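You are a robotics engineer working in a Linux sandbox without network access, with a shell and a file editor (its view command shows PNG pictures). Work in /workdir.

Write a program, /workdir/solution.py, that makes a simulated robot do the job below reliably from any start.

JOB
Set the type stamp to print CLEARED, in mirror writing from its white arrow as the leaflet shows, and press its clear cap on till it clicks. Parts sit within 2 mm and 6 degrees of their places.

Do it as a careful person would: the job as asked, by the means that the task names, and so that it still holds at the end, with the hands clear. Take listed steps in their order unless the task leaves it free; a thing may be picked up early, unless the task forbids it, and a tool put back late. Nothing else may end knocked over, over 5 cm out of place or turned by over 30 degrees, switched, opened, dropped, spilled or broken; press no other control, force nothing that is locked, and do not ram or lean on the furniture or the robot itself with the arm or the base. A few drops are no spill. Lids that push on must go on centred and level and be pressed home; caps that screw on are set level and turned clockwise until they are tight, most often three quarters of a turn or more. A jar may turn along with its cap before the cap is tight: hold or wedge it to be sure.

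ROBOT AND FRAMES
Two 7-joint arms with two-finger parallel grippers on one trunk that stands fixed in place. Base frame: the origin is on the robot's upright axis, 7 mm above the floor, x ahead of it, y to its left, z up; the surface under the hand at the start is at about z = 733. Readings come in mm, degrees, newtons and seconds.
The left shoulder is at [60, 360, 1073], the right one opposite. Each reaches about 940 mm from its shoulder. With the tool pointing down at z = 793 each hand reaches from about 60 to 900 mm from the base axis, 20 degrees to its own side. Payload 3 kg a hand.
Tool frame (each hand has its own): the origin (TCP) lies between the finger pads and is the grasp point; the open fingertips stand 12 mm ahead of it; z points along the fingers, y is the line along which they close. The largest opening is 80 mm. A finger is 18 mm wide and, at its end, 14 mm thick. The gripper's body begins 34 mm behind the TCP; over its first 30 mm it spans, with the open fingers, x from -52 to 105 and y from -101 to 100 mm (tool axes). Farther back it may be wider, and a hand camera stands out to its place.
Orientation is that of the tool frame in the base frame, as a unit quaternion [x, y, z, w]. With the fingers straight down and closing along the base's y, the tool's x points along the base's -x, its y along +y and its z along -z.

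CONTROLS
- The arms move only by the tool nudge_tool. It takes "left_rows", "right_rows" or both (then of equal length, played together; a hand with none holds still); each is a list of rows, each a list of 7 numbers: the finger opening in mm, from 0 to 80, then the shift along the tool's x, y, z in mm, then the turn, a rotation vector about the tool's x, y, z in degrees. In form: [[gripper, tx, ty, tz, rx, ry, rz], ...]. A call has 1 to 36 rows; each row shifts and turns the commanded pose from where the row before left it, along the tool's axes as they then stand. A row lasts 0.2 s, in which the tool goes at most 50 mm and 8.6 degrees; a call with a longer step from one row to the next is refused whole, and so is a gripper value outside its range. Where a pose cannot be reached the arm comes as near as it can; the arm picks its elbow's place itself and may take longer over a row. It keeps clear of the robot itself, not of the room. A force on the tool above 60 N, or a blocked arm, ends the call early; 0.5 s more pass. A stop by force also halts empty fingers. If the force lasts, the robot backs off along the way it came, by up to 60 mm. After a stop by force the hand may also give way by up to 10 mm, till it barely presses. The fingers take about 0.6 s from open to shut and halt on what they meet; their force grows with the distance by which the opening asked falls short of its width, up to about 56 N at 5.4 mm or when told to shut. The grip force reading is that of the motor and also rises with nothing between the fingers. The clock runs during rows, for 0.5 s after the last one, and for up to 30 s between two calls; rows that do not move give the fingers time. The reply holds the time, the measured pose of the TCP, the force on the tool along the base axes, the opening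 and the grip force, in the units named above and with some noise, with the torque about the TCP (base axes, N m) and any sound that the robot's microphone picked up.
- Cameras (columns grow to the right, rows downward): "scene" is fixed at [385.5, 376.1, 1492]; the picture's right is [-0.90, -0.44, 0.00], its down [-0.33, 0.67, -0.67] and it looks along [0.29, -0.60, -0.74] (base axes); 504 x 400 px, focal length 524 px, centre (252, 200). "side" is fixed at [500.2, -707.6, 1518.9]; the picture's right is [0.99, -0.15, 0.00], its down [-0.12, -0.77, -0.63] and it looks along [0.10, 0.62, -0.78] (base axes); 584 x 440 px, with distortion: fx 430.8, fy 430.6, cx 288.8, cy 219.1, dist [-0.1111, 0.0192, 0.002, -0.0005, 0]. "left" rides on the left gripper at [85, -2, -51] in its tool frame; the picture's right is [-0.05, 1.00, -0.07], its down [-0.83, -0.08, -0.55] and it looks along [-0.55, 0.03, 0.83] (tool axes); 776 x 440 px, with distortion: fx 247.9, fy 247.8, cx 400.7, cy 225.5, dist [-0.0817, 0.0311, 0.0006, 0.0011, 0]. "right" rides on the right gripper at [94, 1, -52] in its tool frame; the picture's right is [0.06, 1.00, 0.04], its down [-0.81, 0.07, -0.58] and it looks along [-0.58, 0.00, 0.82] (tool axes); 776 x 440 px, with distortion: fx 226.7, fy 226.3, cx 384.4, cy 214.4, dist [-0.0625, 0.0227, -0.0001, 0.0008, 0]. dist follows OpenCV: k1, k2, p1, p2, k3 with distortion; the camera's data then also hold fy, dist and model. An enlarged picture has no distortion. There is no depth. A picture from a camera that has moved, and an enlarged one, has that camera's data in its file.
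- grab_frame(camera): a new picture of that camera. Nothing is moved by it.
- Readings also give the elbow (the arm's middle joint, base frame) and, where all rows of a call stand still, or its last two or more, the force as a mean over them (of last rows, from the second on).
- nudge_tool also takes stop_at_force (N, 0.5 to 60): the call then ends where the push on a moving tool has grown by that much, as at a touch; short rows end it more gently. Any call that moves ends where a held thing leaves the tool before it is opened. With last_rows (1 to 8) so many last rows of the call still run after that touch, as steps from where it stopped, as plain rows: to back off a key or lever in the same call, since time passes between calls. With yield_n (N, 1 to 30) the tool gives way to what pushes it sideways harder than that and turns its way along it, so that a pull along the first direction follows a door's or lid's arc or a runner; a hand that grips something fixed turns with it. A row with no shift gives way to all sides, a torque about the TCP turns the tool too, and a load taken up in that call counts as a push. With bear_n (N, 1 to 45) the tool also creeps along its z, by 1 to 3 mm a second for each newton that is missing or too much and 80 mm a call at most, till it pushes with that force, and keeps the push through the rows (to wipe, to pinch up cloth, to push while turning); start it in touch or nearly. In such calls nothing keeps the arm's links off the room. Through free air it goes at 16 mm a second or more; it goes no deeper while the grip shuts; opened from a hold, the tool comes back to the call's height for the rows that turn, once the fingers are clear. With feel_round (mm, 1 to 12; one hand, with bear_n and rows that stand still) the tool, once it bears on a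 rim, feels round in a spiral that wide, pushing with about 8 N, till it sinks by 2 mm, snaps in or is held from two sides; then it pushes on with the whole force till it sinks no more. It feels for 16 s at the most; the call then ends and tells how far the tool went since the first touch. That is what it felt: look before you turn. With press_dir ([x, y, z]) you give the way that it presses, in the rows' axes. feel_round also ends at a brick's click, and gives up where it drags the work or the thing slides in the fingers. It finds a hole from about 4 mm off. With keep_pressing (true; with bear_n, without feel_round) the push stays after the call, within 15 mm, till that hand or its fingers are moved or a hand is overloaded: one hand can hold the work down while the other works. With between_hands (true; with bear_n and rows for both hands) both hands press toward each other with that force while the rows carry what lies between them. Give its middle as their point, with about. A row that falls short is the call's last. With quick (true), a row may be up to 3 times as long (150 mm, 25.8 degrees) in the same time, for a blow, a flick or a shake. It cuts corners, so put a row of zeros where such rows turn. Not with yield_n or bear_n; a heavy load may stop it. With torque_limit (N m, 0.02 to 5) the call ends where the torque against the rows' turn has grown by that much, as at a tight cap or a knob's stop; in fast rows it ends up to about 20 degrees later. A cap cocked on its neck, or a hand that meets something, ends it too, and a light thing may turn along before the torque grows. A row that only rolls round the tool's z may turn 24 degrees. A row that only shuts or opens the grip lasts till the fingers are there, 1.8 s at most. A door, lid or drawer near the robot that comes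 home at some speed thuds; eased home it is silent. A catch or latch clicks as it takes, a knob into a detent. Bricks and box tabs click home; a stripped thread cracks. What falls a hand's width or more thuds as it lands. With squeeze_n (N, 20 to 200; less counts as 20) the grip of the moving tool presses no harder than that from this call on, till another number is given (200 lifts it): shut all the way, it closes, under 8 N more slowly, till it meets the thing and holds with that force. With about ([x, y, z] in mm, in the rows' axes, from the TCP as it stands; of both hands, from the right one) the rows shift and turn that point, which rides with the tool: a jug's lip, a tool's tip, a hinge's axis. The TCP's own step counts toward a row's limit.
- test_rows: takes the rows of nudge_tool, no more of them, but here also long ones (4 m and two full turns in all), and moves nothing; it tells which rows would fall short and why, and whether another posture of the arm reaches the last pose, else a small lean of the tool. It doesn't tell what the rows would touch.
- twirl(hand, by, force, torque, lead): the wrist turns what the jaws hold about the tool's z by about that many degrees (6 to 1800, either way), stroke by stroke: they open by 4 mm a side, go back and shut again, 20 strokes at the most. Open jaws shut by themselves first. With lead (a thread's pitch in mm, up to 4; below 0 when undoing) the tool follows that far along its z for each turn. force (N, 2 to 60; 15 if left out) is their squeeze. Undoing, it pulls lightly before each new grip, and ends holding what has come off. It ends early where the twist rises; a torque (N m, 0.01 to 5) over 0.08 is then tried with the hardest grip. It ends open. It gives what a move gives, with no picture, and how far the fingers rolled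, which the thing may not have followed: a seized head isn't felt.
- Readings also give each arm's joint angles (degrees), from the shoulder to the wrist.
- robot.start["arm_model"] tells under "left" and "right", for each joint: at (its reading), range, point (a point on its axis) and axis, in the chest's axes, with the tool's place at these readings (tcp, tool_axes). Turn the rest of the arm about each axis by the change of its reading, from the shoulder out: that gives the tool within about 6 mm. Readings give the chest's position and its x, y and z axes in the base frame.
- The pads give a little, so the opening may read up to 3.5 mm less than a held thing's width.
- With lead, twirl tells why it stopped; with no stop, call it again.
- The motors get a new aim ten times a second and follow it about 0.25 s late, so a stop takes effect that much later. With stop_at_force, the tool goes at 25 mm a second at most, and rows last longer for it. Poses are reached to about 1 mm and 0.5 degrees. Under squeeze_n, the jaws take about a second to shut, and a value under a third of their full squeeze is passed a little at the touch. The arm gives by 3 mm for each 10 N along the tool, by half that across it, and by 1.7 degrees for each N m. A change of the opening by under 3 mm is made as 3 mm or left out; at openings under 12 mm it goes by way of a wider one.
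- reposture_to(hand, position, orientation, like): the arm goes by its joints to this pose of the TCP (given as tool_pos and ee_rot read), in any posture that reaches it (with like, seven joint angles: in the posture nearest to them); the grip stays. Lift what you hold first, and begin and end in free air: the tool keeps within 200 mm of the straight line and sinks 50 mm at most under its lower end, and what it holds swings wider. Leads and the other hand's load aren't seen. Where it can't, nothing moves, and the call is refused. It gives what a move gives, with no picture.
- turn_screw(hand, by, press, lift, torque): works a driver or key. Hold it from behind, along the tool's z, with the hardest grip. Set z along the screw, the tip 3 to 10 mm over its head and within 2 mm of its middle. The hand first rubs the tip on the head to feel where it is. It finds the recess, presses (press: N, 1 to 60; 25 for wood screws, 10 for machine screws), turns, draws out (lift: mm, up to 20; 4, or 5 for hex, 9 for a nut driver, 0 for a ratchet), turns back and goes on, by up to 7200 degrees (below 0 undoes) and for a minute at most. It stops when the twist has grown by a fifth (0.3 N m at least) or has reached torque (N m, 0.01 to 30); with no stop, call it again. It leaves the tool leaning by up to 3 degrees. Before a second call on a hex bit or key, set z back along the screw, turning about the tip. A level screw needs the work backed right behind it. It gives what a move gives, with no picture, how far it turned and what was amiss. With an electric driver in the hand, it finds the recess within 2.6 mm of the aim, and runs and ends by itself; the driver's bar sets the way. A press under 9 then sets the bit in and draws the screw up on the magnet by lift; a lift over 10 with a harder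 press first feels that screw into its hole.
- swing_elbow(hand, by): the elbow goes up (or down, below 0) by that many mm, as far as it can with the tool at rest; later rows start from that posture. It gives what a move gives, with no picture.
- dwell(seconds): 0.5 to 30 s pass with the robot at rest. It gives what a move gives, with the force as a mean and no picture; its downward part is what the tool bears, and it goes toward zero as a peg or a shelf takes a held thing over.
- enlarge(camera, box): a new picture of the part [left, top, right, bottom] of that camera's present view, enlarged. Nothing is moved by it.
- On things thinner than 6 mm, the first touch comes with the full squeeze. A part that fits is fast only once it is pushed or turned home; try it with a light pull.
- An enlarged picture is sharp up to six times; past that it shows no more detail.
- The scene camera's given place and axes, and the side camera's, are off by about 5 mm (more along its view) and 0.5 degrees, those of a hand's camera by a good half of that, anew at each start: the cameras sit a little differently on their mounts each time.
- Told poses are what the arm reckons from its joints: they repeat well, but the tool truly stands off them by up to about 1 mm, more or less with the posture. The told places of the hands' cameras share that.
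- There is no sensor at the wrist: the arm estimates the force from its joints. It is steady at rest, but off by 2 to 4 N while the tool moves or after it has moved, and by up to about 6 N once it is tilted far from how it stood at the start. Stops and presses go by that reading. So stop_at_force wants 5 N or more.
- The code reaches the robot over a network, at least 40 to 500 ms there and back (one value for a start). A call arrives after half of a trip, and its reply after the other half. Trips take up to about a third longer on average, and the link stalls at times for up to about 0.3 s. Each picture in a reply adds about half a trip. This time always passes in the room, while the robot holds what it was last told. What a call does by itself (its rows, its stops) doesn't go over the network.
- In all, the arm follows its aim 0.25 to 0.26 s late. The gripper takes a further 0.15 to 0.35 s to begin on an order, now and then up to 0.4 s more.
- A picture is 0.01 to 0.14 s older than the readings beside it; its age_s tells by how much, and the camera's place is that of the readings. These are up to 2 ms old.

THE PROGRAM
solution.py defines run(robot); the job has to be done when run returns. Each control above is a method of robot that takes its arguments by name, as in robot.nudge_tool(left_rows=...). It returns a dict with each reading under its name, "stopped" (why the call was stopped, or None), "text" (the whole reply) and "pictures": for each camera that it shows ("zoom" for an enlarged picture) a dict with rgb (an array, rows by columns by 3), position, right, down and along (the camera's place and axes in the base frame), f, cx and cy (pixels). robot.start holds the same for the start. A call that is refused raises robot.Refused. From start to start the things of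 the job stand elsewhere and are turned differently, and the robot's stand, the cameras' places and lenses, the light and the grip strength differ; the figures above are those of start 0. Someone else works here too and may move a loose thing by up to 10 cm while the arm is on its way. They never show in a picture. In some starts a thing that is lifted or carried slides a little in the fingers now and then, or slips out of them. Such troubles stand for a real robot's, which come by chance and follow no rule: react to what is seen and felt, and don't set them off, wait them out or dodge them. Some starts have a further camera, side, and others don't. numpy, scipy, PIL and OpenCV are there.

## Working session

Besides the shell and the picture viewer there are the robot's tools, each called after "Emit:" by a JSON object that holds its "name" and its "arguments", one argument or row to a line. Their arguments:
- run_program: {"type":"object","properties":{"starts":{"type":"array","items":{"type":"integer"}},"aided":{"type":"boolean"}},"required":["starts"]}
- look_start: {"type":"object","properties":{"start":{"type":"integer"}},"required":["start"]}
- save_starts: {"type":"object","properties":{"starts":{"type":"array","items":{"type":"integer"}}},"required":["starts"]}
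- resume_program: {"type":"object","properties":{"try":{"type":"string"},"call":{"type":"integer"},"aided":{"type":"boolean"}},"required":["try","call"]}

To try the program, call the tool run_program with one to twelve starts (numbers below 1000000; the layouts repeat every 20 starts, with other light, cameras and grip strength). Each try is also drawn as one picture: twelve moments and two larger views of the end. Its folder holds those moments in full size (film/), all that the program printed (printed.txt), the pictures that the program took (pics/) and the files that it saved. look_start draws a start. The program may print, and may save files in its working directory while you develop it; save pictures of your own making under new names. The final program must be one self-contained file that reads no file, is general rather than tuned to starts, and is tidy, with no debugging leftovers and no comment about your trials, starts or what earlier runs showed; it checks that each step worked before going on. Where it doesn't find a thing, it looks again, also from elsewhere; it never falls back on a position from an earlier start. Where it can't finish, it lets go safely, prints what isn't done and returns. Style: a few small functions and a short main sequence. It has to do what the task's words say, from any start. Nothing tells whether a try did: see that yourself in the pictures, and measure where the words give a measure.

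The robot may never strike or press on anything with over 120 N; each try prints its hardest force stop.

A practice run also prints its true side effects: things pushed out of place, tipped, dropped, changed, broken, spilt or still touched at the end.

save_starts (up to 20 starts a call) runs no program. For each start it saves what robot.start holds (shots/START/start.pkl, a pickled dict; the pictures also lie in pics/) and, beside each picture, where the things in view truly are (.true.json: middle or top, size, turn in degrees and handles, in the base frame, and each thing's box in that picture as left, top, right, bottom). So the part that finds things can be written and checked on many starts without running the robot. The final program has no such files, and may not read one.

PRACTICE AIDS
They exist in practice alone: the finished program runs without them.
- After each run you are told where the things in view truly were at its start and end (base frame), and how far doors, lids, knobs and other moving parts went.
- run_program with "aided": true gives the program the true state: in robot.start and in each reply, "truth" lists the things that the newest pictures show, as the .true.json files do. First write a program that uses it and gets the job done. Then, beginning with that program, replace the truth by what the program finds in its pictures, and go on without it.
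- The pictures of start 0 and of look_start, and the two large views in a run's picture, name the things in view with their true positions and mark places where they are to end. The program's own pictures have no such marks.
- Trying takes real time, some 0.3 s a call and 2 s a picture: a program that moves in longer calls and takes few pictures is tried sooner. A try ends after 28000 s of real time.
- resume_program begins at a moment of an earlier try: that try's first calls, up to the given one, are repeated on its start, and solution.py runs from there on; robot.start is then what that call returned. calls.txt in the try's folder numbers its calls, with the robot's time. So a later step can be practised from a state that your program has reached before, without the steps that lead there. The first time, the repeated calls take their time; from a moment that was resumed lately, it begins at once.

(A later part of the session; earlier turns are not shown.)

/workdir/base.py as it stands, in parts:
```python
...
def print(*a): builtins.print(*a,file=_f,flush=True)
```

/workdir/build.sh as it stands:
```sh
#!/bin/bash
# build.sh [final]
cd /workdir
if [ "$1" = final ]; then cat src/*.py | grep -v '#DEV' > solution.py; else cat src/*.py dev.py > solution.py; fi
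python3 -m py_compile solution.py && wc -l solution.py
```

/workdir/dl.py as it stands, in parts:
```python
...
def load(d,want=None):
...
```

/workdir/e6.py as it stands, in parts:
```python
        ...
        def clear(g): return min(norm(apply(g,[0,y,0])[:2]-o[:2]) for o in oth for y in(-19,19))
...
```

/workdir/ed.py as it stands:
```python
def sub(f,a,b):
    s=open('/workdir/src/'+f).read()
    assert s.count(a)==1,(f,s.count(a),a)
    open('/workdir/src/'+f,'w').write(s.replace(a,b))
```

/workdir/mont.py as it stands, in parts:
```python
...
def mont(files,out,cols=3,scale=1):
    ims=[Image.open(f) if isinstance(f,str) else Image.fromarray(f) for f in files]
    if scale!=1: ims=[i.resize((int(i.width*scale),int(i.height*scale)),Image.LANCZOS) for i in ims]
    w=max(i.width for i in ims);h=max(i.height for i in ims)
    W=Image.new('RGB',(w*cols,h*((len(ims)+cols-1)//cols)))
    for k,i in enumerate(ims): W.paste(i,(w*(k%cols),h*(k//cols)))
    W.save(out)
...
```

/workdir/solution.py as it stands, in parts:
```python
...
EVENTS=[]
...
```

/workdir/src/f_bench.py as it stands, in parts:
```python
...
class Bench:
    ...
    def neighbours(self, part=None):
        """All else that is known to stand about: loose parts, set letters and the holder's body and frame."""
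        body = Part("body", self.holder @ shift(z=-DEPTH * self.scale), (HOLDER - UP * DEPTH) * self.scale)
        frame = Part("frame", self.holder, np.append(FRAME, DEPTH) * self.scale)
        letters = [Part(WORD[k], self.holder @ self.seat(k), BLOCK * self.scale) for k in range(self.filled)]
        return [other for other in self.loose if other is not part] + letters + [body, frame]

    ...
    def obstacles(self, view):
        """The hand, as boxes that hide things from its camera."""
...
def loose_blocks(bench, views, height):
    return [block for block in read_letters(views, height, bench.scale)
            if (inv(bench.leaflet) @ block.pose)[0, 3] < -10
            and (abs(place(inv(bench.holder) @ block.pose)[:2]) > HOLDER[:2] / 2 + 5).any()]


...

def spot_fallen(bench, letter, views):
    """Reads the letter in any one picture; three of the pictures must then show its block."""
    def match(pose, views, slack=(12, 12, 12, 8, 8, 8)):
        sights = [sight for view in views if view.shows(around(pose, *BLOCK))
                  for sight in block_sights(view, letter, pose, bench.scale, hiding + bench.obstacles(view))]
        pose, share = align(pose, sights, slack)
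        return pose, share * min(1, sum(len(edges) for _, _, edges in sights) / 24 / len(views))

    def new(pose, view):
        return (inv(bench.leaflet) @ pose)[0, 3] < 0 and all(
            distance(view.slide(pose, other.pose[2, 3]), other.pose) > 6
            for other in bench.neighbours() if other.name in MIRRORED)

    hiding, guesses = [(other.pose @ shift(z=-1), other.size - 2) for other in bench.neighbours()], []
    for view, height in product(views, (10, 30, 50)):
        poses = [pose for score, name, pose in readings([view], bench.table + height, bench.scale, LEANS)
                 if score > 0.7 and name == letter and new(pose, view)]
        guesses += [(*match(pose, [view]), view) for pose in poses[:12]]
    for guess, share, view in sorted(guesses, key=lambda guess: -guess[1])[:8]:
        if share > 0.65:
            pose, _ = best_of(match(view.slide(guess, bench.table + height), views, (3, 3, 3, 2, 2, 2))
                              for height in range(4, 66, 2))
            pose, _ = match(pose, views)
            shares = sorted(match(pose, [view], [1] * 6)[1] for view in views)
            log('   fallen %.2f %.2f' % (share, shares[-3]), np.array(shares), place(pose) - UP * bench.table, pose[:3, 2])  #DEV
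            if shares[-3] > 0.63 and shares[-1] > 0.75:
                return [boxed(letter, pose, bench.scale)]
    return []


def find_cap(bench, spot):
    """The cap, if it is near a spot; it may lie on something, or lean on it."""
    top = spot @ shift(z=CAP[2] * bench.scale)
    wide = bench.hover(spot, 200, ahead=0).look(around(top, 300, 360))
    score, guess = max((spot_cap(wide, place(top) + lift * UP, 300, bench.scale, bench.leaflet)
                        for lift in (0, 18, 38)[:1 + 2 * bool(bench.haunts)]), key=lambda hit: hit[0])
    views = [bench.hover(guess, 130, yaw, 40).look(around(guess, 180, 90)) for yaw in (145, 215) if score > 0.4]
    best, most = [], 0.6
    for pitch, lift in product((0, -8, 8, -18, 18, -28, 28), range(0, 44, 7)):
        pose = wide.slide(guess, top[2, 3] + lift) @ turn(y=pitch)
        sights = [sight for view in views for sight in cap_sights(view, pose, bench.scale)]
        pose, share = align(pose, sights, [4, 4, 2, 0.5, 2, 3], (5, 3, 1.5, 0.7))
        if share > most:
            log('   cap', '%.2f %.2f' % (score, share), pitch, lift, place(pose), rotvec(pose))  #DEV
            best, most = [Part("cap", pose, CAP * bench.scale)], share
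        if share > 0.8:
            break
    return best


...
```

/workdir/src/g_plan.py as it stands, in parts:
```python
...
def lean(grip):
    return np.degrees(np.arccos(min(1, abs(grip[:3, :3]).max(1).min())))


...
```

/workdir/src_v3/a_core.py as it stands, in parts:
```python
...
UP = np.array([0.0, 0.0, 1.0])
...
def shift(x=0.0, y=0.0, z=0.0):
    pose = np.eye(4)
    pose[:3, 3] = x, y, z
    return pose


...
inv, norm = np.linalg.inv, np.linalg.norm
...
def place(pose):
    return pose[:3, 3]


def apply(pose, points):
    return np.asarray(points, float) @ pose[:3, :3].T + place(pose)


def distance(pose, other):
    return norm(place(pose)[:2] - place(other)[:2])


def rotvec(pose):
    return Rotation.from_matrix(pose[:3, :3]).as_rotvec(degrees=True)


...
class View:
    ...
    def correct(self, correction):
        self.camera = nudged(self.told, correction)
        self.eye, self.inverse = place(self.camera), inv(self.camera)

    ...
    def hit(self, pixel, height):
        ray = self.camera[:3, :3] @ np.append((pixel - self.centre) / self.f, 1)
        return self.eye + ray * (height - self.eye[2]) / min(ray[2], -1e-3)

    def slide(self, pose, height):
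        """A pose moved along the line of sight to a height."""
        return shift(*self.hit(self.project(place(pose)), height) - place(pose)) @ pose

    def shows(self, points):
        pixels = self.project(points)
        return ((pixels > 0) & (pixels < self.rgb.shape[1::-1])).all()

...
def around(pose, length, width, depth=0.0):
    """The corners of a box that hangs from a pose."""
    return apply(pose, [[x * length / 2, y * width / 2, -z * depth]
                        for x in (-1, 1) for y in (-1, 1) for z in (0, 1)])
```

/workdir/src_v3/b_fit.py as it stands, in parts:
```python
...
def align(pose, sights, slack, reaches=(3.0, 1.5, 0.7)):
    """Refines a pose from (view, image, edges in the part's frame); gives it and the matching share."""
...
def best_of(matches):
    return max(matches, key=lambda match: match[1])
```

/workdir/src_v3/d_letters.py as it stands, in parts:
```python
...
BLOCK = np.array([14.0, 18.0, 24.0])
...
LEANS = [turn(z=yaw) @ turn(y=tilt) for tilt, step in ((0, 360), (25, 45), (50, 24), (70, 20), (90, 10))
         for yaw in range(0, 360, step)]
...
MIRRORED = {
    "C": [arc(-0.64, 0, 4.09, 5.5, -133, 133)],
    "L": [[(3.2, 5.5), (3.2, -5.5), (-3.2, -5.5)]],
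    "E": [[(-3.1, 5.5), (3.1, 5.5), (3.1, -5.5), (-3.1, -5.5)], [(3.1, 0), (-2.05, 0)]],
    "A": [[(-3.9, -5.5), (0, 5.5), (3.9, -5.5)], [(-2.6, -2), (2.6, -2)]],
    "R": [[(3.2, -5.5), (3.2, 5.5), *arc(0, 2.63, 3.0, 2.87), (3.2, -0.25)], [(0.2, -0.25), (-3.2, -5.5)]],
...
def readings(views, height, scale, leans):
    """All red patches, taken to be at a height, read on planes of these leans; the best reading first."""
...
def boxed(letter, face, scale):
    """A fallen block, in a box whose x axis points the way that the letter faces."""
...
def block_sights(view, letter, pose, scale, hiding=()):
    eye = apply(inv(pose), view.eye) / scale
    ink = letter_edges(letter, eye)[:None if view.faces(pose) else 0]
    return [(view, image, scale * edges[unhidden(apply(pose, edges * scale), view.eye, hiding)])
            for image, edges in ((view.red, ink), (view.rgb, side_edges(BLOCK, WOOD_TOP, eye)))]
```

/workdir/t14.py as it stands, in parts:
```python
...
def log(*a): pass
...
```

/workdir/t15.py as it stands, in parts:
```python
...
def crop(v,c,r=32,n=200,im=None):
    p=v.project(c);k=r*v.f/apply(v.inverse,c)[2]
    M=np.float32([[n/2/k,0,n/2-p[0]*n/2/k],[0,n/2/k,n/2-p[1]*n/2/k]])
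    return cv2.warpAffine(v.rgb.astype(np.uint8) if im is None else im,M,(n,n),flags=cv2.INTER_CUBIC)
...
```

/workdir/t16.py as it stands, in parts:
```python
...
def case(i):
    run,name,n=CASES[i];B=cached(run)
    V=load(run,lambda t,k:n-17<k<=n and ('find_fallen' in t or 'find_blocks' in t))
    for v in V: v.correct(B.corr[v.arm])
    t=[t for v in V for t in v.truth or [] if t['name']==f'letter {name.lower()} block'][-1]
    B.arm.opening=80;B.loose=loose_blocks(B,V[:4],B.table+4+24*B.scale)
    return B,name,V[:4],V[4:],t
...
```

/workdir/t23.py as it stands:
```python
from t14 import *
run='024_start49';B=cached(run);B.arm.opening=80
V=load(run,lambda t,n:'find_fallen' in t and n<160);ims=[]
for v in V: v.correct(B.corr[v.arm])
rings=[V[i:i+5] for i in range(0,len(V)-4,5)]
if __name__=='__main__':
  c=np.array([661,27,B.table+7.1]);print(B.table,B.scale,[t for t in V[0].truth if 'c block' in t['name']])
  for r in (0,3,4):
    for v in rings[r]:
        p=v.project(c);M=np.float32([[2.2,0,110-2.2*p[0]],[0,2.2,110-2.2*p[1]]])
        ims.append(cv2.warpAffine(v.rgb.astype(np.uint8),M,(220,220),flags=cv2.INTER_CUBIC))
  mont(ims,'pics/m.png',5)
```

```bash
cd /workdir && cat t15.py | head -20; python3 - <<'E'
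s=open('src/f_bench.py').read()
a=s.index('def spot_fallen(');b=s.index('def find_cap')
s=s[:a]+'''def fallen_guesses(bench, letter, views):
    """Distinct poses at which a letter reads well in one picture, each with that picture; the best first."""
    def new(pose, view):
        return (inv(bench.leaflet) @ pose)[0, 3] < 0 and all(
            distance(view.slide(pose, other.pose[2, 3]), other.pose) > 6
            for other in bench.neighbours() if other.name in MIRRORED)

    def alike(pose, other):
        return distance(pose, other) < 30 and norm(rotvec(inv(pose) @ other)) < 18

    hits = [(score, pose, view) for view, height in product(views, (10, 30, 50))
            for score, name, pose in readings([view], bench.table + height, bench.scale, LEANS)
            if score > 0.7 and name == letter and new(pose, view)]
    guesses = []
    for _, pose, view in sorted(hits, key=lambda hit: 0.05 * (lean(hit[1][2:]) > 5) - hit[0]):
        if len(guesses) < 14 and not any(alike(pose, other) for other, _ in guesses):
            guesses.append((pose, view))
    return guesses


def spot_fallen(bench, letter, views):
    """Reads the letter in any one picture; three of the pictures must then show its block."""
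    def match(pose, views, slack=(12, 12, 12, 8, 8, 8)):
        sights = [sight for view in views if view.shows(around(pose, *BLOCK))
                  for sight in block_sights(view, letter, pose, bench.scale, hiding + bench.obstacles(view))]
        pose, share = align(pose, sights, slack)
        return pose, share * min(1, sum(len(edges) for _, _, edges in sights) / 24 / len(views))

    hiding = [(other.pose @ shift(z=-1), other.size - 2) for other in bench.neighbours()]
    for guess, view in fallen_guesses(bench, letter, views):
        guess, share = match(guess, [view])
        if share > 0.55:
            pose, _ = best_of(match(view.slide(guess, bench.table + height), views, (3, 3, 3, 2, 2, 2))
                              for height in range(4, 66, 2))
            pose, _ = match(pose, views)
            shares = sorted(match(pose, [view], [1] * 6)[1] for view in views)
            log('   fallen %.2f %.2f' % (share, shares[-3]), np.array(shares), place(pose) - UP * bench.table, pose[:3, 2])  #DEV
            if shares[-3] > 0.63 and shares[-1] > 0.75:
                return [boxed(letter, pose, bench.scale)]
    return []


'''+s[b:]
open('src/f_bench.py','w').write(s)
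E
cat > t25.py <<'E'
from t23 import *
import dl,time
LOG=[];dl.log=lambda *a:LOG.append(' '.join(map(str,a)))
top=load(run,lambda t,n:'find_blocks' in t and 52<n<60)
for v in top: v.correct(B.corr[v.arm])
B.loose=loose_blocks(B,top,B.table+4+24*B.scale)
for i,r in enumerate(rings):
    LOG.clear();t=time.time();f=spot_fallen(B,'C',r)
    print(i,[(place(p.pose),(p.pose@p.face)[2,:3]) for p in f],len(LOG),LOG[-1:],'%.0fs'%(time.time()-t))
E
python3 t25.py; timeout 500 python3 t16.py
```

```text
from t14 import *
def sets(run):
    B=cached(run);V=load(run,lambda t,n:'find_fallen' in t);out=[];seen=set()
    for i in range(0,len(V),5):
        W=V[i:i+5];T=[t for v in W for t in v.truth or [] if 'block' in t['name'] and t['tilt']>10]
        if not T: continue
        t=T[0];c=np.array(t['centre'],float)
        for v in W: v.correct(B.corr[v.arm])
        spot=np.mean([place(v.tool) for v in W],0)
        key=(tuple(t['centre']),tuple(np.round(spot[:2]/15)))
        if key in seen or norm(spot[:2]-c[:2])>130: continue
        seen.add(key);out.append((run,B,W,t,norm(spot[:2]-c[:2])))
    return out
def crop(v,c,r=32,n=200,im=None):
    p=v.project(c);k=r*v.f/apply(v.inverse,c)[2]
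    M=np.float32([[n/2/k,0,n/2-p[0]*n/2/k],[0,n/2/k,n/2-p[1]*n/2/k]])
    return cv2.warpAffine(v.rgb.astype(np.uint8) if im is None else im,M,(n,n),flags=cv2.INTER_CUBIC)
if __name__=='__main__':
    S=[s for r in (0,5,12,19) for s in sets(f'018_start{r}')]
    pickle.dump([(run,[v.n for v in W],t,d) for run,B,W,t,d in S],open('fallen.pkl','wb'))
0 [(array([660.98,  27.49, 745.57]), array([1.  , 0.  , 0.01]))] 1 ['   fallen 0.71 0.82 [0.7  0.73 0.82 0.92 1.  ] [649.02  29.99   7.58] [-0.98  0.2   0.01]'] 7s
1 [] 0 [] 7s
2 [] 0 [] 4s
3 [(array([660.7 ,  27.37, 746.01]), array([1.  , 0.01, 0.02]))] 1 ['   fallen 0.80 0.75 [0.   0.62 0.75 0.79 0.86] [648.82  30.21   7.97] [-0.97  0.23  0.02]'] 7s
4 [(array([661.08,  27.45, 745.63]), array([1., 0., 0.]))] 1 ['   fallen 0.76 0.72 [0.   0.59 0.72 0.79 0.82] [649.12  29.94   7.64] [-0.98  0.2   0.  ]'] 5s
5 [(array([661.46,  27.52, 745.87]), array([1.  , 0.01, 0.01]))] 1 ['   fallen 0.74 0.78 [0.   0.75 0.78 0.8  0.98] [649.52  30.06   7.81] [-0.98  0.21  0.01]'] 4s
6 [(array([660.41,  27.61, 746.21]), array([1.  , 0.01, 0.01]))] 1 ['   fallen 0.74 0.82 [0.   0.72 0.82 0.93 0.96] [648.46  30.1    8.2 ] [-0.98  0.2   0.01]'] 5s
7 [] 0 [] 5s
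0 13 C tilt 0 1.0 err [ 0.2 -0.5  0.7] 7s 0.70 0.75 [0.58 0.71 0.75 0.75 0.78] n1
1 13 L tilt 55 56.0 err [-1.2  0.3 -0.1] 7s 0.69 0.86 [0.7  0.75 0.86 0.88 1.  ] n2
2 13 A tilt 90  err None 8s 0.62 0.39 [0.02 0.29 0.39 0.41 0.5 ] n3
3 13 R tilt 180  err None 9s 0.60 0.42 [0.   0.   0.42 0.46 0.68] n3
4 2 C tilt 90 90.0 err [0.6 0.1 0. ] 8s 0.95 0.94 [0.89 0.94 0.94 0.98 1.  ] n1
5 2 L tilt 90 90.0 err [-1.3 -0.2  0.5] 9s 0.87 0.96 [0.81 0.89 0.96 0.98 0.98] n1
6 2 A tilt 90 90.0 err [-0.9  0.1  0. ] 9s 0.84 0.90 [0.82 0.83 0.9  1.   1.  ] n1
7 2 R tilt 90  err None 16s 0.78 0.51 [0.25 0.42 0.51 0.61 0.79] n5
8 2 D tilt 121  err None 9s 0.58 0.40 [0.   0.   0.4  0.48 0.63] n1
9 34 C tilt 0 1.0 err [ 0.  -0.   1.3] 7s 0.88 0.82 [0.78 0.78 0.82 0.85 0.86] n1
10 34 L tilt 90  err None 13s 0.58 0.28 [0.   0.   0.28 0.55 0.68] n6
11 34 A tilt 90  err None 1s 0.57 0.00 [0. 0. 0. 0. 0.] [ 574.44  n1
12 34 D tilt 64 63.0 err [ 0.1 -0.3  0.4] 7s 0.74 0.95 [0.74 0.83 0.95 0.95 1.  ] n1
13 7 C tilt 0 1.0 err [ 0.1 -0.1  0.1] 9s 1.00 0.94 [0.91 0.91 0.94 0.99 1.  ] n2
14 7 L tilt 90  err None 16s 0.58 0.41 [0.25 0.31 0.41 0.48 0.48] n7
15 7 A tilt 90 88.0 err [ 0.3  0.2 -0.4] 9s 0.98 0.88 [0.66 0.82 0.88 0.93 0.95] n1
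16 7 R tilt 90 90.0 err [ 1.3  0.6 -0.5] 6s 0.86 0.87 [0.78 0.86 0.87 0.93 0.98] n1
17 7 D tilt 90 90.0 err [ 0.4  0.3 -0.5] 8s 0.98 0.98 [0.67 0.94 0.98 0.99 1.  ] n2
18 8 C tilt 90 90.0 err [ 0.3 -1.4  0.3] 7s 0.73 0.96 [0.74 0.75 0.96 0.96 0.98] n1
19 8 L tilt 90 89.0 err [ 0.4 -1.5  0.4] 8s 0.68 0.71 [0.63 0.67 0.71 0.98 1.  ] n1
20 8 A tilt 90 90.0 err [ 0.3 -0.9  0.6] 8s 0.79 0.93 [0.68 0.78 0.93 0.93 0.98] n1
21 8 R tilt 90 89.0 err [ 0.  -1.1  0.3] 9s 0.90 0.89 [0.67 0.86 0.89 0.93 0.96] n2
```

```bash
cd /workdir; cat > t26.py <<'E'
from t16 import *
ims=[]
for i in (2,7,10,11,14,3,8):
    B,name,top,ring,t=case(i);c=np.array(t['centre'],float)
    spot=np.mean([place(v.tool) for v in ring],0)
    print(i,name,t['centre'],t['yaw'],t['tilt'],'h %.0f'%(c[2]-B.table),'dist %.0f'%norm(spot[:2]-c[:2]),'leaf %.0f'%apply(inv(B.leaflet),c)[0])
    ims+=[crop(v,c,36,170) for v in ring]
mont(ims,'pics/m.png',5)
E
python3 t26.py
```

```text
2 A [650.0, 251.0, 752.0] -162.0 90 h 14 dist 119 leaf -74
7 R [666.0, 147.0, 751.0] 103.0 90 h 11 dist 123 leaf -174
10 L [748.0, -22.0, 742.0] -61.0 90 h 6 dist 150 leaf -18
11 A [504.0, 60.0, 744.0] -49.0 90 h 8 dist 177 leaf -264
14 L [654.0, -123.0, 748.0] -30.0 90 h 10 dist 127 leaf -221
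3 R [603.0, 127.0, 751.0] 24.0 180 h 13 dist 59 leaf -113
8 D [698.0, -48.0, 776.0] -96.0 121 h 36 dist 45 leaf -156
```

View /workdir/pics/m.png

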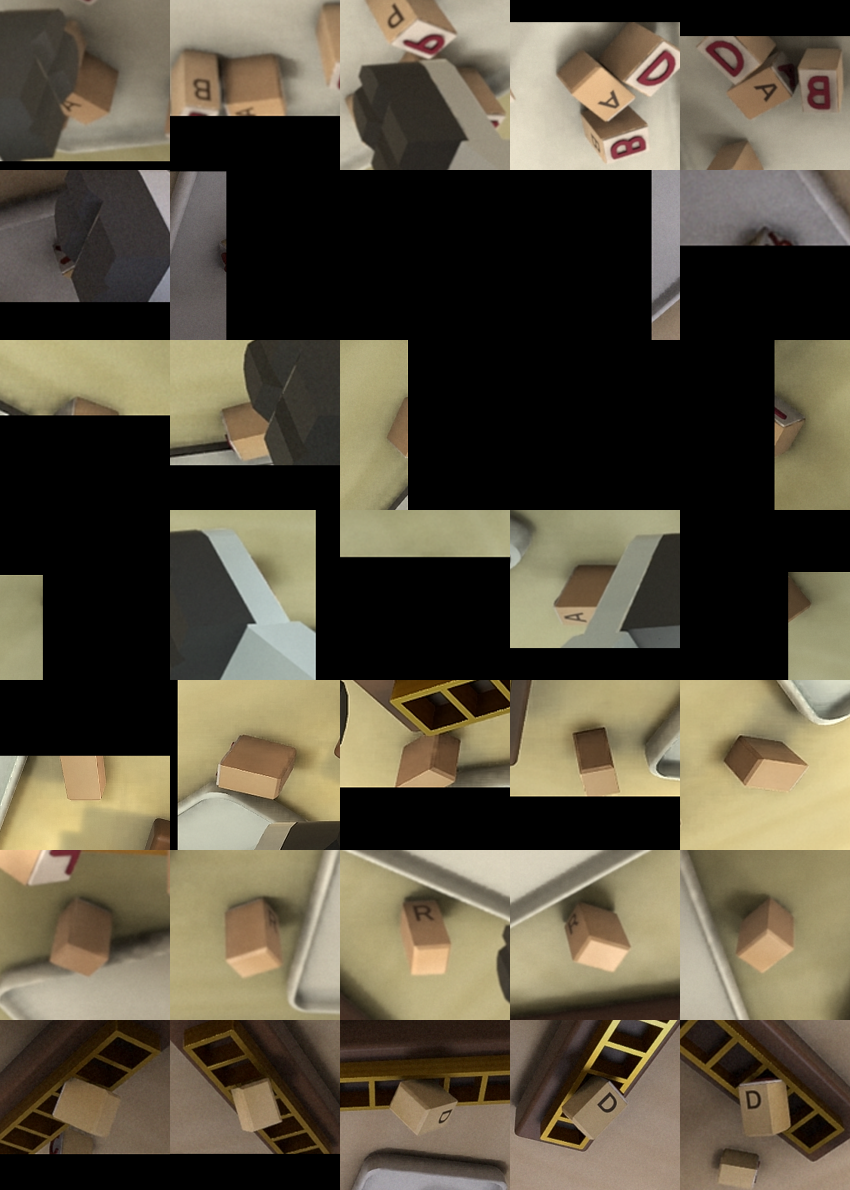

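```bash
cd /workdir && python3 - <<'E'
from ed import sub
sub('f_bench.py','''    hits = [(score, pose, view) for view, height in product(views, (10, 30, 50))
''','''    def flat(pose):
        return abs(pose[2, :3]).max() > 0.995

    hits = [(score + 0.05 * flat(pose), pose, view) for view, height in product(views, (10, 30, 50))
''')
sub('f_bench.py','''key=lambda hit: 0.05 * (lean(hit[1][2:]) > 5) - hit[0]):''','''key=lambda hit: -hit[0]):''')
E
timeout 500 python3 t16.py | cut -c1-60,90-
```

```text
0 13 C tilt 0 1.0 err [ 0.2 -0.5  0.7] 7s 0.70 0.75 [0.58 0.
1 13 L tilt 55 56.0 err [-1.2  0.3 -0.1] 8s 0.69 0.86 [0.7  
2 13 A tilt 90  err None 8s 0.64 0.63 [0.   0.   0.63 0.83 0
3 13 R tilt 180  err None 9s 0.56 0.33 [0.   0.04 0.33 0.48 
4 2 C tilt 90 90.0 err [0.6 0.1 0. ] 9s 0.95 0.94 [0.89 0.94
5 2 L tilt 90 90.0 err [-1.3 -0.2  0.5] 11s 0.87 0.96 [0.81 
6 2 A tilt 90 90.0 err [-0.9  0.1  0. ] 10s 0.84 0.90 [0.82 
7 2 R tilt 90  err None 16s 0.78 0.51 [0.25 0.42 0.51 0.61 0
8 2 D tilt 121  err None 9s 0.58 0.40 [0.   0.   0.4  0.48 0
9 34 C tilt 0 1.0 err [ 0.  -0.   1.3] 7s 0.88 0.82 [0.78 0.
10 34 L tilt 90  err None 16s 0.65 0.45 [0.31 0.41 0.45 0.5 
11 34 A tilt 90  err None 1s 0.57 0.00 [0. 0. 0. 0. 0.] [ 57
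12 34 D tilt 64 63.0 err [ 0.1 -0.3  0.4] 7s 0.74 0.95 [0.74
13 7 C tilt 0 1.0 err [ 0.1 -0.1  0.1] 7s 1.00 0.94 [0.91 0.
14 7 L tilt 90  err None 13s 0.63 0.41 [0.25 0.38 0.41 0.46 
15 7 A tilt 90 88.0 err [ 0.3  0.2 -0.4] 10s 0.98 0.88 [0.66
16 7 R tilt 90 90.0 err [ 1.3  0.6 -0.5] 7s 0.86 0.87 [0.78 
17 7 D tilt 90 90.0 err [ 0.4  0.3 -0.5] 7s 0.98 0.98 [0.67 
18 8 C tilt 90 90.0 err [ 0.3 -1.4  0.3] 7s 0.73 0.96 [0.74 
19 8 L tilt 90 89.0 err [ 0.4 -1.5  0.4] 8s 0.68 0.71 [0.63 
20 8 A tilt 90 90.0 err [ 0.3 -0.9  0.6] 8s 0.79 0.93 [0.68 
21 8 R tilt 90 89.0 err [ 0.  -1.1  0.3] 9s 0.90 0.89 [0.67 
```

```bash
cd /workdir && ./build.sh final && cat > lint.py <<'E'
import ast,re,builtins,symtable
src=open('solution.py').read();t=ast.parse(src)
names=[n.id for n in ast.walk(t) if isinstance(n,ast.Name) and isinstance(n.ctx,ast.Load)]+[n.attr for n in ast.walk(t) if isinstance(n,ast.Attribute) and isinstance(n.ctx,ast.Load)]
defs=[n.name for n in ast.walk(t) if isinstance(n,(ast.FunctionDef,ast.ClassDef))]+[n.id for n in ast.walk(t) if isinstance(n,ast.Name) and isinstance(n.ctx,ast.Store)]+[a.asname or a.name for n in ast.walk(t) if isinstance(n,(ast.Import,ast.ImportFrom)) for a in n.names]+[n.attr for n in ast.walk(t) if isinstance(n,ast.Attribute) and isinstance(n.ctx,ast.Store)]
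print('unused',sorted(set(defs)-set(names)))
top=symtable.symtable(src,'s','exec');g={s.get_name() for s in top.get_symbols() if s.is_assigned() or s.is_imported()}
def walk(tb):
    for s in tb.get_symbols():
        if s.is_global() and s.is_referenced() and s.get_name() not in g and not hasattr(builtins,s.get_name()): print('undefined',tb.get_name(),s.get_name())
    for c in tb.get_children(): walk(c)
walk(top)
for f in ast.walk(t):
    if isinstance(f,ast.FunctionDef):
        L={n.id for n in ast.walk(f) if isinstance(n,ast.Name) and isinstance(n.ctx,ast.Load)}
        S={n.id for n in ast.walk(f) if isinstance(n,ast.Name) and isinstance(n.ctx,ast.Store)}|{a.arg for a in f.args.args}
        if S-L-{'_','self'}: print('local unused',f.name,S-L-{'_','self'})
        if f.end_lineno-f.lineno>26: print('long',f.name,f.end_lineno-f.lineno)
print([i+1 for i,l in enumerate(src.splitlines()) if len(l)>120],re.findall(r'.*(?:DEV|log\(|EVENTS|PROXY|truth|open\().*',src))
E
python3 lint.py
```

```text
1302 solution.py
unused ['_', '__init__', 'run']
long calibrate 27
long pick 29
long lower_into 27
[] ['        self.red = 100 * np.log((self.rgb[..., 0] + 6) / (self.rgb[..., 1] + 6))', '    lightness = 60 * np.log(fingers.rgb[..., 1] + 10)', '    paleness, hits = np.log((view.rgb[..., 2] + 6) / (view.rgb[..., 0] + 6)), []', '        plan = np.log(view.sample(view.rgb, apply(spot, grid(130, 130, 2.0))) + 10)']
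```

```bash
cd /workdir && cp solution.py final_v4.py
```

```text
(no output)
```

Emit:
{"name": "run_program", "arguments": {
  "starts": [100,101,102,103,104,105,106,107,108,109,110,111]
}}

```text
start 100: the program ran to its end; ended at 432 s after 304 calls; force stops 0; side effects: none; picture: runs/025_start100/film.png
truly, at the start (base frame, mm): stamp holder middle [625.0, -168.0, 747.0], turned -52.0 degrees; letter c block middle [577.0, 9.0, 749.0], turned 25.0 degrees; letter l block middle [628.0, 7.0, 749.0], turned -6.0 degrees; letter e block middle [631.0, 64.0, 749.0], turned -95.0 degrees; letter a block middle [658.0, 0.0, 749.0], turned -22.0 degrees; letter r block middle [597.0, 35.0, 749.0], turned 57.0 degrees; letter e block middle [702.0, 97.0, 749.0], turned 8.0 degrees; letter d block middle [599.0, 87.0, 749.0], turned 178.0 degrees; stamp cap middle [571.0, -408.0, 751.0], turned -72.0 degrees; cap tray middle [595.0, -407.0, 738.0], turned -68.0 degrees; type stamp leaflet middle [828.0, -319.0, 866.0], turned -96.0 degrees; letter p block middle [648.0, 89.0, 749.0], turned -102.0 degrees; type tray middle [636.0, 43.0, 739.0], turned -105.0 degrees; letter b block middle [683.0, 30.0, 749.0], turned -108.0 degrees
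truly, at the end (base frame, mm): stamp holder middle [626.0, -167.0, 747.0], turned -51.0 degrees; letter c block middle [656.0, -205.0, 764.0], turned -51.0 degrees; letter l block middle [646.0, -192.0, 764.0], turned -52.0 degrees; letter e block middle [636.0, -180.0, 764.0], turned -51.0 degrees; letter a block middle [626.0, -167.0, 764.0], turned -51.0 degrees; letter r block middle [616.0, -155.0, 764.0], turned -51.0 degrees; letter e block middle [606.0, -142.0, 764.0], turned -52.0 degrees; letter d block middle [595.0, -129.0, 764.0], turned -51.0 degrees; stamp cap middle [626.0, -167.0, 766.0], turned 129.0 degrees; cap tray middle [595.0, -407.0, 738.0], turned -68.0 degrees

start 101: the program ran to its end; ended at 495 s after 282 calls; force stops 0; side effects: none; picture: runs/025_start101/film.png
truly, at the start (base frame, mm): stamp holder middle [612.0, -22.0, 755.0], turned 53.0 degrees; letter c block middle [657.0, 157.0, 756.0], turned 143.0 degrees; letter l block middle [615.0, 184.0, 756.0], turned -43.0 degrees; letter e block middle [557.0, 198.0, 756.0], turned 99.0 degrees; letter a block middle [604.0, 149.0, 756.0], turned 143.0 degrees; letter r block middle [564.0, 127.0, 756.0], turned 38.0 degrees; letter e block middle [640.0, 245.0, 756.0], turned 99.0 degrees; letter d block middle [525.0, 223.0, 756.0], turned -39.0 degrees; stamp cap middle [616.0, -181.0, 758.0], turned 87.0 degrees; letter p block middle [599.0, 242.0, 756.0], turned -82.0 degrees; cap tray middle [609.0, -192.0, 746.0], turned -83.0 degrees; type tray middle [603.0, 191.0, 746.0], turned -85.0 degrees; letter b block middle [654.0, 195.0, 756.0], turned -88.0 degrees; type stamp leaflet middle [868.0, -71.0, 873.0], turned -99.0 degrees
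truly, at the end (base frame, mm): stamp holder middle [615.0, -21.0, 755.0], turned 53.0 degrees; letter c block middle [644.0, 19.0, 772.0], turned 53.0 degrees; letter l block middle [635.0, 6.0, 772.0], turned 53.0 degrees; letter e block middle [625.0, -7.0, 772.0], turned 53.0 degrees; letter a block middle [615.0, -21.0, 772.0], turned 53.0 degrees; letter r block middle [605.0, -34.0, 772.0], turned 53.0 degrees; letter e block middle [595.0, -47.0, 772.0], turned 54.0 degrees; letter d block middle [585.0, -60.0, 772.0], turned 53.0 degrees; stamp cap middle [615.0, -21.0, 774.0], turned 53.0 degrees; letter p block middle [599.0, 242.0, 756.0], turned -82.0 degrees; type tray middle [603.0, 191.0, 746.0], turned -85.0 degrees; cap tray middle [609.0, -192.0, 746.0], turned -83.0 degrees; letter b block middle [654.0, 195.0, 756.0], turned -88.0 degrees

start 102: the program ran to its end; ended at 232 s after 147 calls; force stops 0; side effects: none; picture: runs/025_start102/film.png
truly, at the start (base frame, mm): stamp holder middle [717.0, -43.0, 755.0], turned 19.0 degrees; letter c block middle [632.0, 167.0, 756.0], turned 122.0 degrees; letter l block middle [712.0, 156.0, 756.0], turned -110.0 degrees; letter e block middle [716.0, 256.0, 756.0], turned 36.0 degrees; letter a block middle [625.0, 244.0, 756.0], turned -166.0 degrees; letter r block middle [676.0, 158.0, 756.0], turned -89.0 degrees; letter e block middle [614.0, 210.0, 756.0], turned 152.0 degrees; letter d block middle [651.0, 197.0, 756.0], turned -58.0 degrees; stamp cap middle [752.0, -234.0, 759.0], turned -99.0 degrees; letter p block middle [671.0, 234.0, 756.0], turned -86.0 degrees; type tray middle [672.0, 189.0, 746.0], turned -89.0 degrees; letter b block middle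 [718.0, 189.0, 756.0], turned -92.0 degrees; cap tray middle [755.0, -226.0, 746.0], turned -87.0 degrees; type stamp leaflet middle [940.0, 113.0, 873.0], turned -85.0 degrees
truly, at the end (base frame, mm): stamp holder middle [717.0, -43.0, 755.0], turned 19.0 degrees; letter c block middle [764.0, -30.0, 780.0], turned -36.0 degrees; letter l block middle [712.0, 156.0, 756.0], turned -110.0 degrees; letter e block middle [716.0, 256.0, 756.0], turned 36.0 degrees; letter a block middle [625.0, 244.0, 756.0], turned -166.0 degrees; letter r block middle [676.0, 158.0, 756.0], turned -89.0 degrees; letter e block middle [614.0, 210.0, 756.0], turned 152.0 degrees; letter d block middle [651.0, 197.0, 756.0], turned -58.0 degrees; stamp cap middle [752.0, -234.0, 759.0], turned -99.0 degrees; letter p block middle [671.0, 234.0, 756.0], turned -86.0 degrees
Not done: letter C, letter L, letter E, letter A, letter R, letter E, letter D, the cap. Gave up at letter C: neither hand can get at it.

start 103: the program ran to its end; ended at 661 s after 319 calls; force stops 0; side effects: none; picture: runs/025_start103/film.png
truly, at the start (base frame, mm): stamp holder middle [690.0, -55.0, 760.0], turned 157.0 degrees; letter c block middle [718.0, 180.0, 762.0], turned -176.0 degrees; letter l block middle [743.0, 119.0, 762.0], turned 69.0 degrees; letter e block middle [736.0, 221.0, 762.0], turned -34.0 degrees; letter a block middle [781.0, 81.0, 762.0], turned -45.0 degrees; letter r block middle [739.0, 152.0, 762.0], turned 105.0 degrees; letter e block middle [806.0, 190.0, 762.0], turned -35.0 degrees; letter d block middle [701.0, 131.0, 762.0], turned 38.0 degrees; stamp cap middle [634.0, -317.0, 764.0], turned 83.0 degrees; cap tray middle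 [645.0, -309.0, 751.0], turned -88.0 degrees; letter p block middle [764.0, 197.0, 762.0], turned -111.0 degrees; type tray middle [745.0, 155.0, 752.0], turned -114.0 degrees; letter b block middle [787.0, 137.0, 762.0], turned -117.0 degrees
truly, at the end (base frame, mm): stamp holder middle [694.0, -54.0, 760.0], turned 157.0 degrees; letter c block middle [648.0, -35.0, 777.0], turned 157.0 degrees; letter l block middle [664.0, -41.0, 777.0], turned 157.0 degrees; letter e block middle [678.0, -48.0, 777.0], turned 156.0 degrees; letter a block middle [693.0, -55.0, 777.0], turned 157.0 degrees; letter r block middle [708.0, -61.0, 777.0], turned 157.0 degrees; letter e block middle [724.0, -67.0, 777.0], turned 157.0 degrees; letter d block middle [739.0, -74.0, 777.0], turned 157.0 degrees; stamp cap middle [694.0, -54.0, 779.0], turned 157.0 degrees; cap tray middle [645.0, -309.0, 751.0], turned -88.0 degrees

start 104: the program ran to its end; ended at 584 s after 349 calls; force stops 0; side effects: none; picture: runs/025_start104/film.png
truly, at the start (base frame, mm): stamp holder middle [750.0, 66.0, 756.0], turned 79.0 degrees; letter c block middle [666.0, 265.0, 758.0], turned 60.0 degrees; letter l block middle [704.0, 254.0, 758.0], turned 80.0 degrees; letter e block middle [664.0, 216.0, 758.0], turned -127.0 degrees; letter a block middle [620.0, 212.0, 758.0], turned -61.0 degrees; letter r block middle [663.0, 305.0, 758.0], turned 148.0 degrees; letter e block middle [608.0, 275.0, 758.0], turned -171.0 degrees; letter d block middle [629.0, 244.0, 758.0], turned 162.0 degrees; stamp cap middle [772.0, -176.0, 760.0], turned 100.0 degrees; cap tray middle [771.0, -166.0, 746.0], turned -73.0 degrees; letter p block middle [627.0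, 305.0, 758.0], turned -56.0 degrees; type tray middle [651.0, 266.0, 747.0], turned -59.0 degrees; letter b block middle [690.0, 290.0, 758.0], turned -62.0 degrees
truly, at the end (base frame, mm): stamp holder middle [752.0, 64.0, 756.0], turned 78.0 degrees; letter c block middle [764.0, 115.0, 774.0], turned 78.0 degrees; letter l block middle [760.0, 98.0, 774.0], turned 78.0 degrees; letter e block middle [756.0, 81.0, 774.0], turned 77.0 degrees; letter a block middle [752.0, 64.0, 774.0], turned 78.0 degrees; letter r block middle [748.0, 47.0, 774.0], turned 78.0 degrees; letter e block middle [745.0, 30.0, 774.0], turned 77.0 degrees; letter d block middle [741.0, 12.0, 774.0], turned 78.0 degrees; stamp cap middle [752.0, 64.0, 777.0], turned 78.0 degrees; letter p block middle [627.0, 305.0, 758.0], turned -56.0 degrees; type tray middle [651.0, 266.0, 747.0], turned -59.0 degrees; letter b block middle [690.0, 290.0, 758.0], turned -62.0 degrees

start 105: the program ran to its end; ended at 527 s after 305 calls; force stops 0; side effects: none; picture: runs/025_start105/film.png
truly, at the start (base frame, mm): stamp holder middle [681.0, -110.0, 748.0], turned 165.0 degrees; letter c block middle [638.0, 122.0, 749.0], turned 146.0 degrees; letter l block middle [757.0, 127.0, 749.0], turned -131.0 degrees; letter e block middle [677.0, 136.0, 749.0], turned 80.0 degrees; letter a block middle [698.0, 47.0, 749.0], turned -161.0 degrees; letter r block middle [633.0, 90.0, 749.0], turned 74.0 degrees; letter e block middle [739.0, 32.0, 749.0], turned -16.0 degrees; letter d block middle [691.0, 88.0, 749.0], turned 28.0 degrees; stamp cap middle [700.0, -319.0, 751.0], turned -130.0 degrees; letter p block middle [714.0, 148.0, 749.0], turned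 -102.0 degrees; type tray middle [703.0, 104.0, 738.0], turned -105.0 degrees; letter b block middle [747.0, 92.0, 749.0], turned -108.0 degrees; cap tray middle [685.0, -323.0, 738.0], turned -127.0 degrees
truly, at the end (base frame, mm): stamp holder middle [680.0, -109.0, 748.0], turned 165.0 degrees; letter c block middle [630.0, -96.0, 765.0], turned 166.0 degrees; letter l block middle [647.0, -101.0, 765.0], turned 165.0 degrees; letter e block middle [714.0, -118.0, 765.0], turned 165.0 degrees; letter a block middle [680.0, -109.0, 765.0], turned 165.0 degrees; letter r block middle [697.0, -114.0, 765.0], turned 165.0 degrees; letter e block middle [664.0, -105.0, 765.0], turned 165.0 degrees; letter d block middle [730.0, -122.0, 765.0], turned 165.0 degrees; stamp cap middle [680.0, -109.0, 768.0], turned -15.0 degrees; cap tray middle [685.0, -323.0, 738.0], turned -127.0 degrees

start 106: the program ran to its end; ended at 479 s after 333 calls; force stops 0; side effects: none; picture: runs/025_start106/film.png
truly, at the start (base frame, mm): stamp holder middle [628.0, -147.0, 749.0], turned -15.0 degrees; letter c block middle [568.0, 61.0, 751.0], turned -11.0 degrees; letter l block middle [642.0, 160.0, 751.0], turned -48.0 degrees; letter e block middle [630.0, 67.0, 751.0], turned 83.0 degrees; letter a block middle [535.0, 162.0, 751.0], turned 24.0 degrees; letter r block middle [532.0, 120.0, 751.0], turned 49.0 degrees; letter e block middle [527.0, 61.0, 751.0], turned 83.0 degrees; letter d block middle [606.0, 100.0, 751.0], turned -179.0 degrees; stamp cap middle [608.0, -332.0, 753.0], turned 91.0 degrees; letter p block middle [608.0, 167.0, 751.0], turned -96.0 degrees; letter b block middle [650.0, 109.0, 751.0], turned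 -102.0 degrees; type tray middle [599.0, 117.0, 740.0], turned -99.0 degrees; cap tray middle [593.0, -339.0, 739.0], turned -93.0 degrees; type stamp leaflet middle [828.0, -184.0, 866.0], turned -99.0 degrees
truly, at the end (base frame, mm): stamp holder middle [635.0, -144.0, 749.0], turned -13.0 degrees; letter c block middle [688.0, -157.0, 767.0], turned -13.0 degrees; letter l block middle [671.0, -153.0, 767.0], turned -13.0 degrees; letter e block middle [600.0, -137.0, 767.0], turned -13.0 degrees; letter a block middle [636.0, -144.0, 767.0], turned -13.0 degrees; letter r block middle [618.0, -140.0, 767.0], turned -13.0 degrees; letter e block middle [653.0, -148.0, 767.0], turned -13.0 degrees; letter d block middle [583.0, -132.0, 767.0], turned -13.0 degrees; stamp cap middle [635.0, -144.0, 770.0], turned -13.0 degrees; cap tray middle [593.0, -339.0, 739.0], turned -93.0 degrees; letter p block middle [608.0, 167.0, 751.0], turned -96.0 degrees

start 107: the program ran to its end; ended at 401 s after 264 calls; force stops 0; side effects: none; picture: runs/025_start107/film.png
truly, at the start (base frame, mm): stamp holder middle [683.0, -17.0, 754.0], turned 43.0 degrees; letter c block middle [586.0, 197.0, 755.0], turned -41.0 degrees; letter l block middle [566.0, 232.0, 755.0], turned 91.0 degrees; letter e block middle [633.0, 200.0, 755.0], turned 112.0 degrees; letter a block middle [644.0, 143.0, 755.0], turned -53.0 degrees; letter r block middle [700.0, 159.0, 755.0], turned 6.0 degrees; letter e block middle [579.0, 141.0, 755.0], turned 124.0 degrees; letter d block middle [666.0, 231.0, 755.0], turned -124.0 degrees; stamp cap middle [747.0, -191.0, 757.0], turned 115.0 degrees; letter p block middle [625.0, 230.0, 755.0],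 turned -74.0 degrees; type tray middle [636.0, 182.0, 745.0], turned -77.0 degrees; cap tray middle [739.0, -194.0, 745.0], turned -61.0 degrees; letter b block middle [683.0, 193.0, 755.0], turned -80.0 degrees
truly, at the end (base frame, mm): stamp holder middle [685.0, -17.0, 754.0], turned 43.0 degrees; letter c block middle [722.0, 18.0, 771.0], turned 43.0 degrees; letter l block middle [710.0, 6.0, 771.0], turned 43.0 degrees; letter e block middle [661.0, -40.0, 771.0], turned 43.0 degrees; letter a block middle [685.0, -17.0, 771.0], turned 43.0 degrees; letter r block middle [673.0, -29.0, 771.0], turned 43.0 degrees; letter e block middle [698.0, -5.0, 771.0], turned 43.0 degrees; letter d block middle [648.0, -52.0, 771.0], turned 43.0 degrees; stamp cap middle [685.0, -17.0, 773.0], turned 44.0 degrees; letter p block middle [625.0, 230.0, 755.0], turned -74.0 degrees

start 108: the program ran to its end; ended at 428 s after 283 calls; force stops 0; side effects: none; picture: runs/025_start108/film.png
truly, at the start (base frame, mm): stamp holder middle [636.0, -1.0, 752.0], turned -179.0 degrees; letter c block middle [589.0, 214.0, 754.0], turned 19.0 degrees; letter l block middle [615.0, 172.0, 754.0], turned -129.0 degrees; letter e block middle [610.0, 263.0, 754.0], turned -13.0 degrees; letter a block middle [657.0, 150.0, 754.0], turned -44.0 degrees; letter r block middle [634.0, 212.0, 754.0], turned -97.0 degrees; letter e block middle [686.0, 178.0, 754.0], turned 166.0 degrees; letter d block middle [708.0, 254.0, 754.0], turned -99.0 degrees; stamp cap middle [663.0, -137.0, 756.0], turned -88.0 degrees; cap tray middle [679.0, -140.0, 743.0], turned -80.0 degrees; letter p block middle [650.0, 256.0, 754.0], turned -77.0 degrees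; letter b block middle [701.0, 220.0, 754.0], turned -83.0 degrees; type tray middle [657.0, 212.0, 744.0], turned -80.0 degrees; type stamp leaflet middle [892.0, 114.0, 870.0], turned -85.0 degrees
truly, at the end (base frame, mm): stamp holder middle [636.0, -1.0, 752.0], turned -178.0 degrees; letter c block middle [584.0, -3.0, 770.0], turned -178.0 degrees; letter l block middle [601.0, -2.0, 770.0], turned -178.0 degrees; letter e block middle [619.0, -2.0, 770.0], turned -178.0 degrees; letter a block middle [636.0, -1.0, 770.0], turned -178.0 degrees; letter r block middle [653.0, -1.0, 770.0], turned -179.0 degrees; letter e block middle [671.0, 0.0, 770.0], turned -178.0 degrees; letter d block middle [688.0, 0.0, 770.0], turned -178.0 degrees; stamp cap middle [636.0, -1.0, 773.0], turned 2.0 degrees; letter p block middle [650.0, 256.0, 754.0], turned -77.0 degrees

start 109: the program ran to its end; ended at 615 s after 362 calls; force stops 0; side effects: none; picture: runs/025_start109/film.png
truly, at the start (base frame, mm): stamp holder middle [717.0, -36.0, 747.0], turned -170.0 degrees; letter c block middle [635.0, 206.0, 748.0], turned -81.0 degrees; letter l block middle [688.0, 166.0, 748.0], turned 135.0 degrees; letter e block middle [574.0, 220.0, 748.0], turned -172.0 degrees; letter a block middle [601.0, 128.0, 748.0], turned -174.0 degrees; letter r block middle [606.0, 167.0, 748.0], turned 55.0 degrees; letter e block middle [672.0, 239.0, 748.0], turned 169.0 degrees; letter d block middle [637.0, 149.0, 748.0], turned 125.0 degrees; stamp cap middle [809.0, -237.0, 750.0], turned -46.0 degrees; letter p block middle [633.0, 242.0, 748.0], turned -73.0 degrees; type tray middle [644.0, 198.0, 737.0], turned -76.0 degrees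; letter b block middle [688.0, 209.0, 748.0], turned -79.0 degrees
truly, at the end (base frame, mm): stamp holder middle [729.0, -33.0, 747.0], turned -170.0 degrees; letter c block middle [679.0, -42.0, 765.0], turned -170.0 degrees; letter l block middle [695.0, -39.0, 764.0], turned -170.0 degrees; letter e block middle [712.0, -37.0, 764.0], turned -170.0 degrees; letter a block middle [729.0, -33.0, 764.0], turned -170.0 degrees; letter r block middle [746.0, -30.0, 764.0], turned -170.0 degrees; letter e block middle [763.0, -27.0, 764.0], turned -170.0 degrees; letter d block middle [779.0, -24.0, 764.0], turned -170.0 degrees; stamp cap middle [733.0, -32.0, 771.0], turned 10.0 degrees; letter p block middle [633.0, 242.0, 748.0], turned -73.0 degrees
Not done: the cap. Gave up at the cap: it did not click.

start 110: the program ran to its end; ended at 587 s after 302 calls; force stops 0; side effects: none; picture: runs/025_start110/film.png
truly, at the start (base frame, mm): stamp holder middle [676.0, -13.0, 754.0], turned -48.0 degrees; letter c block middle [696.0, 102.0, 756.0], turned 66.0 degrees; letter l block middle [624.0, 239.0, 756.0], turned 19.0 degrees; letter e block middle [722.0, 203.0, 756.0], turned 17.0 degrees; letter a block middle [657.0, 125.0, 756.0], turned 74.0 degrees; letter r block middle [608.0, 115.0, 756.0], turned -162.0 degrees; letter e block middle [629.0, 184.0, 756.0], turned 141.0 degrees; letter d block middle [677.0, 160.0, 756.0], turned 124.0 degrees; stamp cap middle [760.0, -162.0, 757.0], turned -38.0 degrees; letter p block middle [674.0, 221.0, 756.0], turned -91.0 degrees; type tray middle [670.0, 170.0, 746.0], turned -94.0 degrees; letter b block middle [721.0, 167.0, 756.0], turned -97.0 degrees;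 cap tray middle [768.0, -172.0, 746.0], turned -62.0 degrees
truly, at the end (base frame, mm): stamp holder middle [676.0, -13.0, 754.0], turned -48.0 degrees; letter c block middle [709.0, -48.0, 770.0], turned -48.0 degrees; letter l block middle [698.0, -36.0, 770.0], turned -48.0 degrees; letter e block middle [655.0, 11.0, 770.0], turned -48.0 degrees; letter a block middle [677.0, -13.0, 770.0], turned -48.0 degrees; letter r block middle [666.0, -1.0, 770.0], turned -48.0 degrees; letter e block middle [687.0, -25.0, 770.0], turned -48.0 degrees; letter d block middle [644.0, 23.0, 770.0], turned -48.0 degrees; stamp cap middle [676.0, -13.0, 772.0], turned 132.0 degrees; letter p block middle [674.0, 221.0, 756.0], turned -91.0 degrees

start 111: the program ran to its end; ended at 549 s after 316 calls; force stops 0; side effects: none; picture: runs/025_start111/film.png
truly, at the start (base frame, mm): stamp holder middle [615.0, 21.0, 749.0], turned 165.0 degrees; letter c block middle [669.0, 161.0, 750.0], turned -65.0 degrees; letter l block middle [669.0, 245.0, 750.0], turned -141.0 degrees; letter e block middle [642.0, 147.0, 750.0], turned 30.0 degrees; letter a block middle [636.0, 185.0, 750.0], turned 177.0 degrees; letter r block middle [596.0, 209.0, 750.0], turned -31.0 degrees; letter e block middle [585.0, 127.0, 750.0], turned 164.0 degrees; letter d block middle [564.0, 228.0, 750.0], turned 158.0 degrees; stamp cap middle [564.0, -206.0, 752.0], turned 55.0 degrees; letter p block middle [631.0, 244.0, 750.0], turned -85.0 degrees; letter b block middle [680.0, 198.0, 750.0], turned -91.0 degrees; type tray middle [632.0, 196.0, 739.0], turned -88.0 degrees; cap tray middle [579.0, -217.0, 739.0], turned -124.0 degrees; type stamp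 leaflet middle [876.0, -11.0, 867.0], turned -93.0 degrees
truly, at the end (base frame, mm): stamp holder middle [613.0, 22.0, 749.0], turned 165.0 degrees; letter c block middle [563.0, 35.0, 767.0], turned 165.0 degrees; letter l block middle [580.0, 31.0, 767.0], turned 165.0 degrees; letter e block middle [647.0, 13.0, 767.0], turned 165.0 degrees; letter a block middle [613.0, 22.0, 767.0], turned 165.0 degrees; letter r block middle [630.0, 17.0, 767.0], turned 165.0 degrees; letter e block middle [597.0, 26.0, 767.0], turned 165.0 degrees; letter d block middle [664.0, 8.0, 767.0], turned 165.0 degrees; stamp cap middle [613.0, 22.0, 769.0], turned 165.0 degrees; cap tray middle [579.0, -217.0, 739.0], turned -124.0 degrees; letter p block middle [631.0, 244.0, 750.0], turned -85.0 degrees; type tray middle [632.0, 196.0, 739.0], turned -88.0 degrees
```

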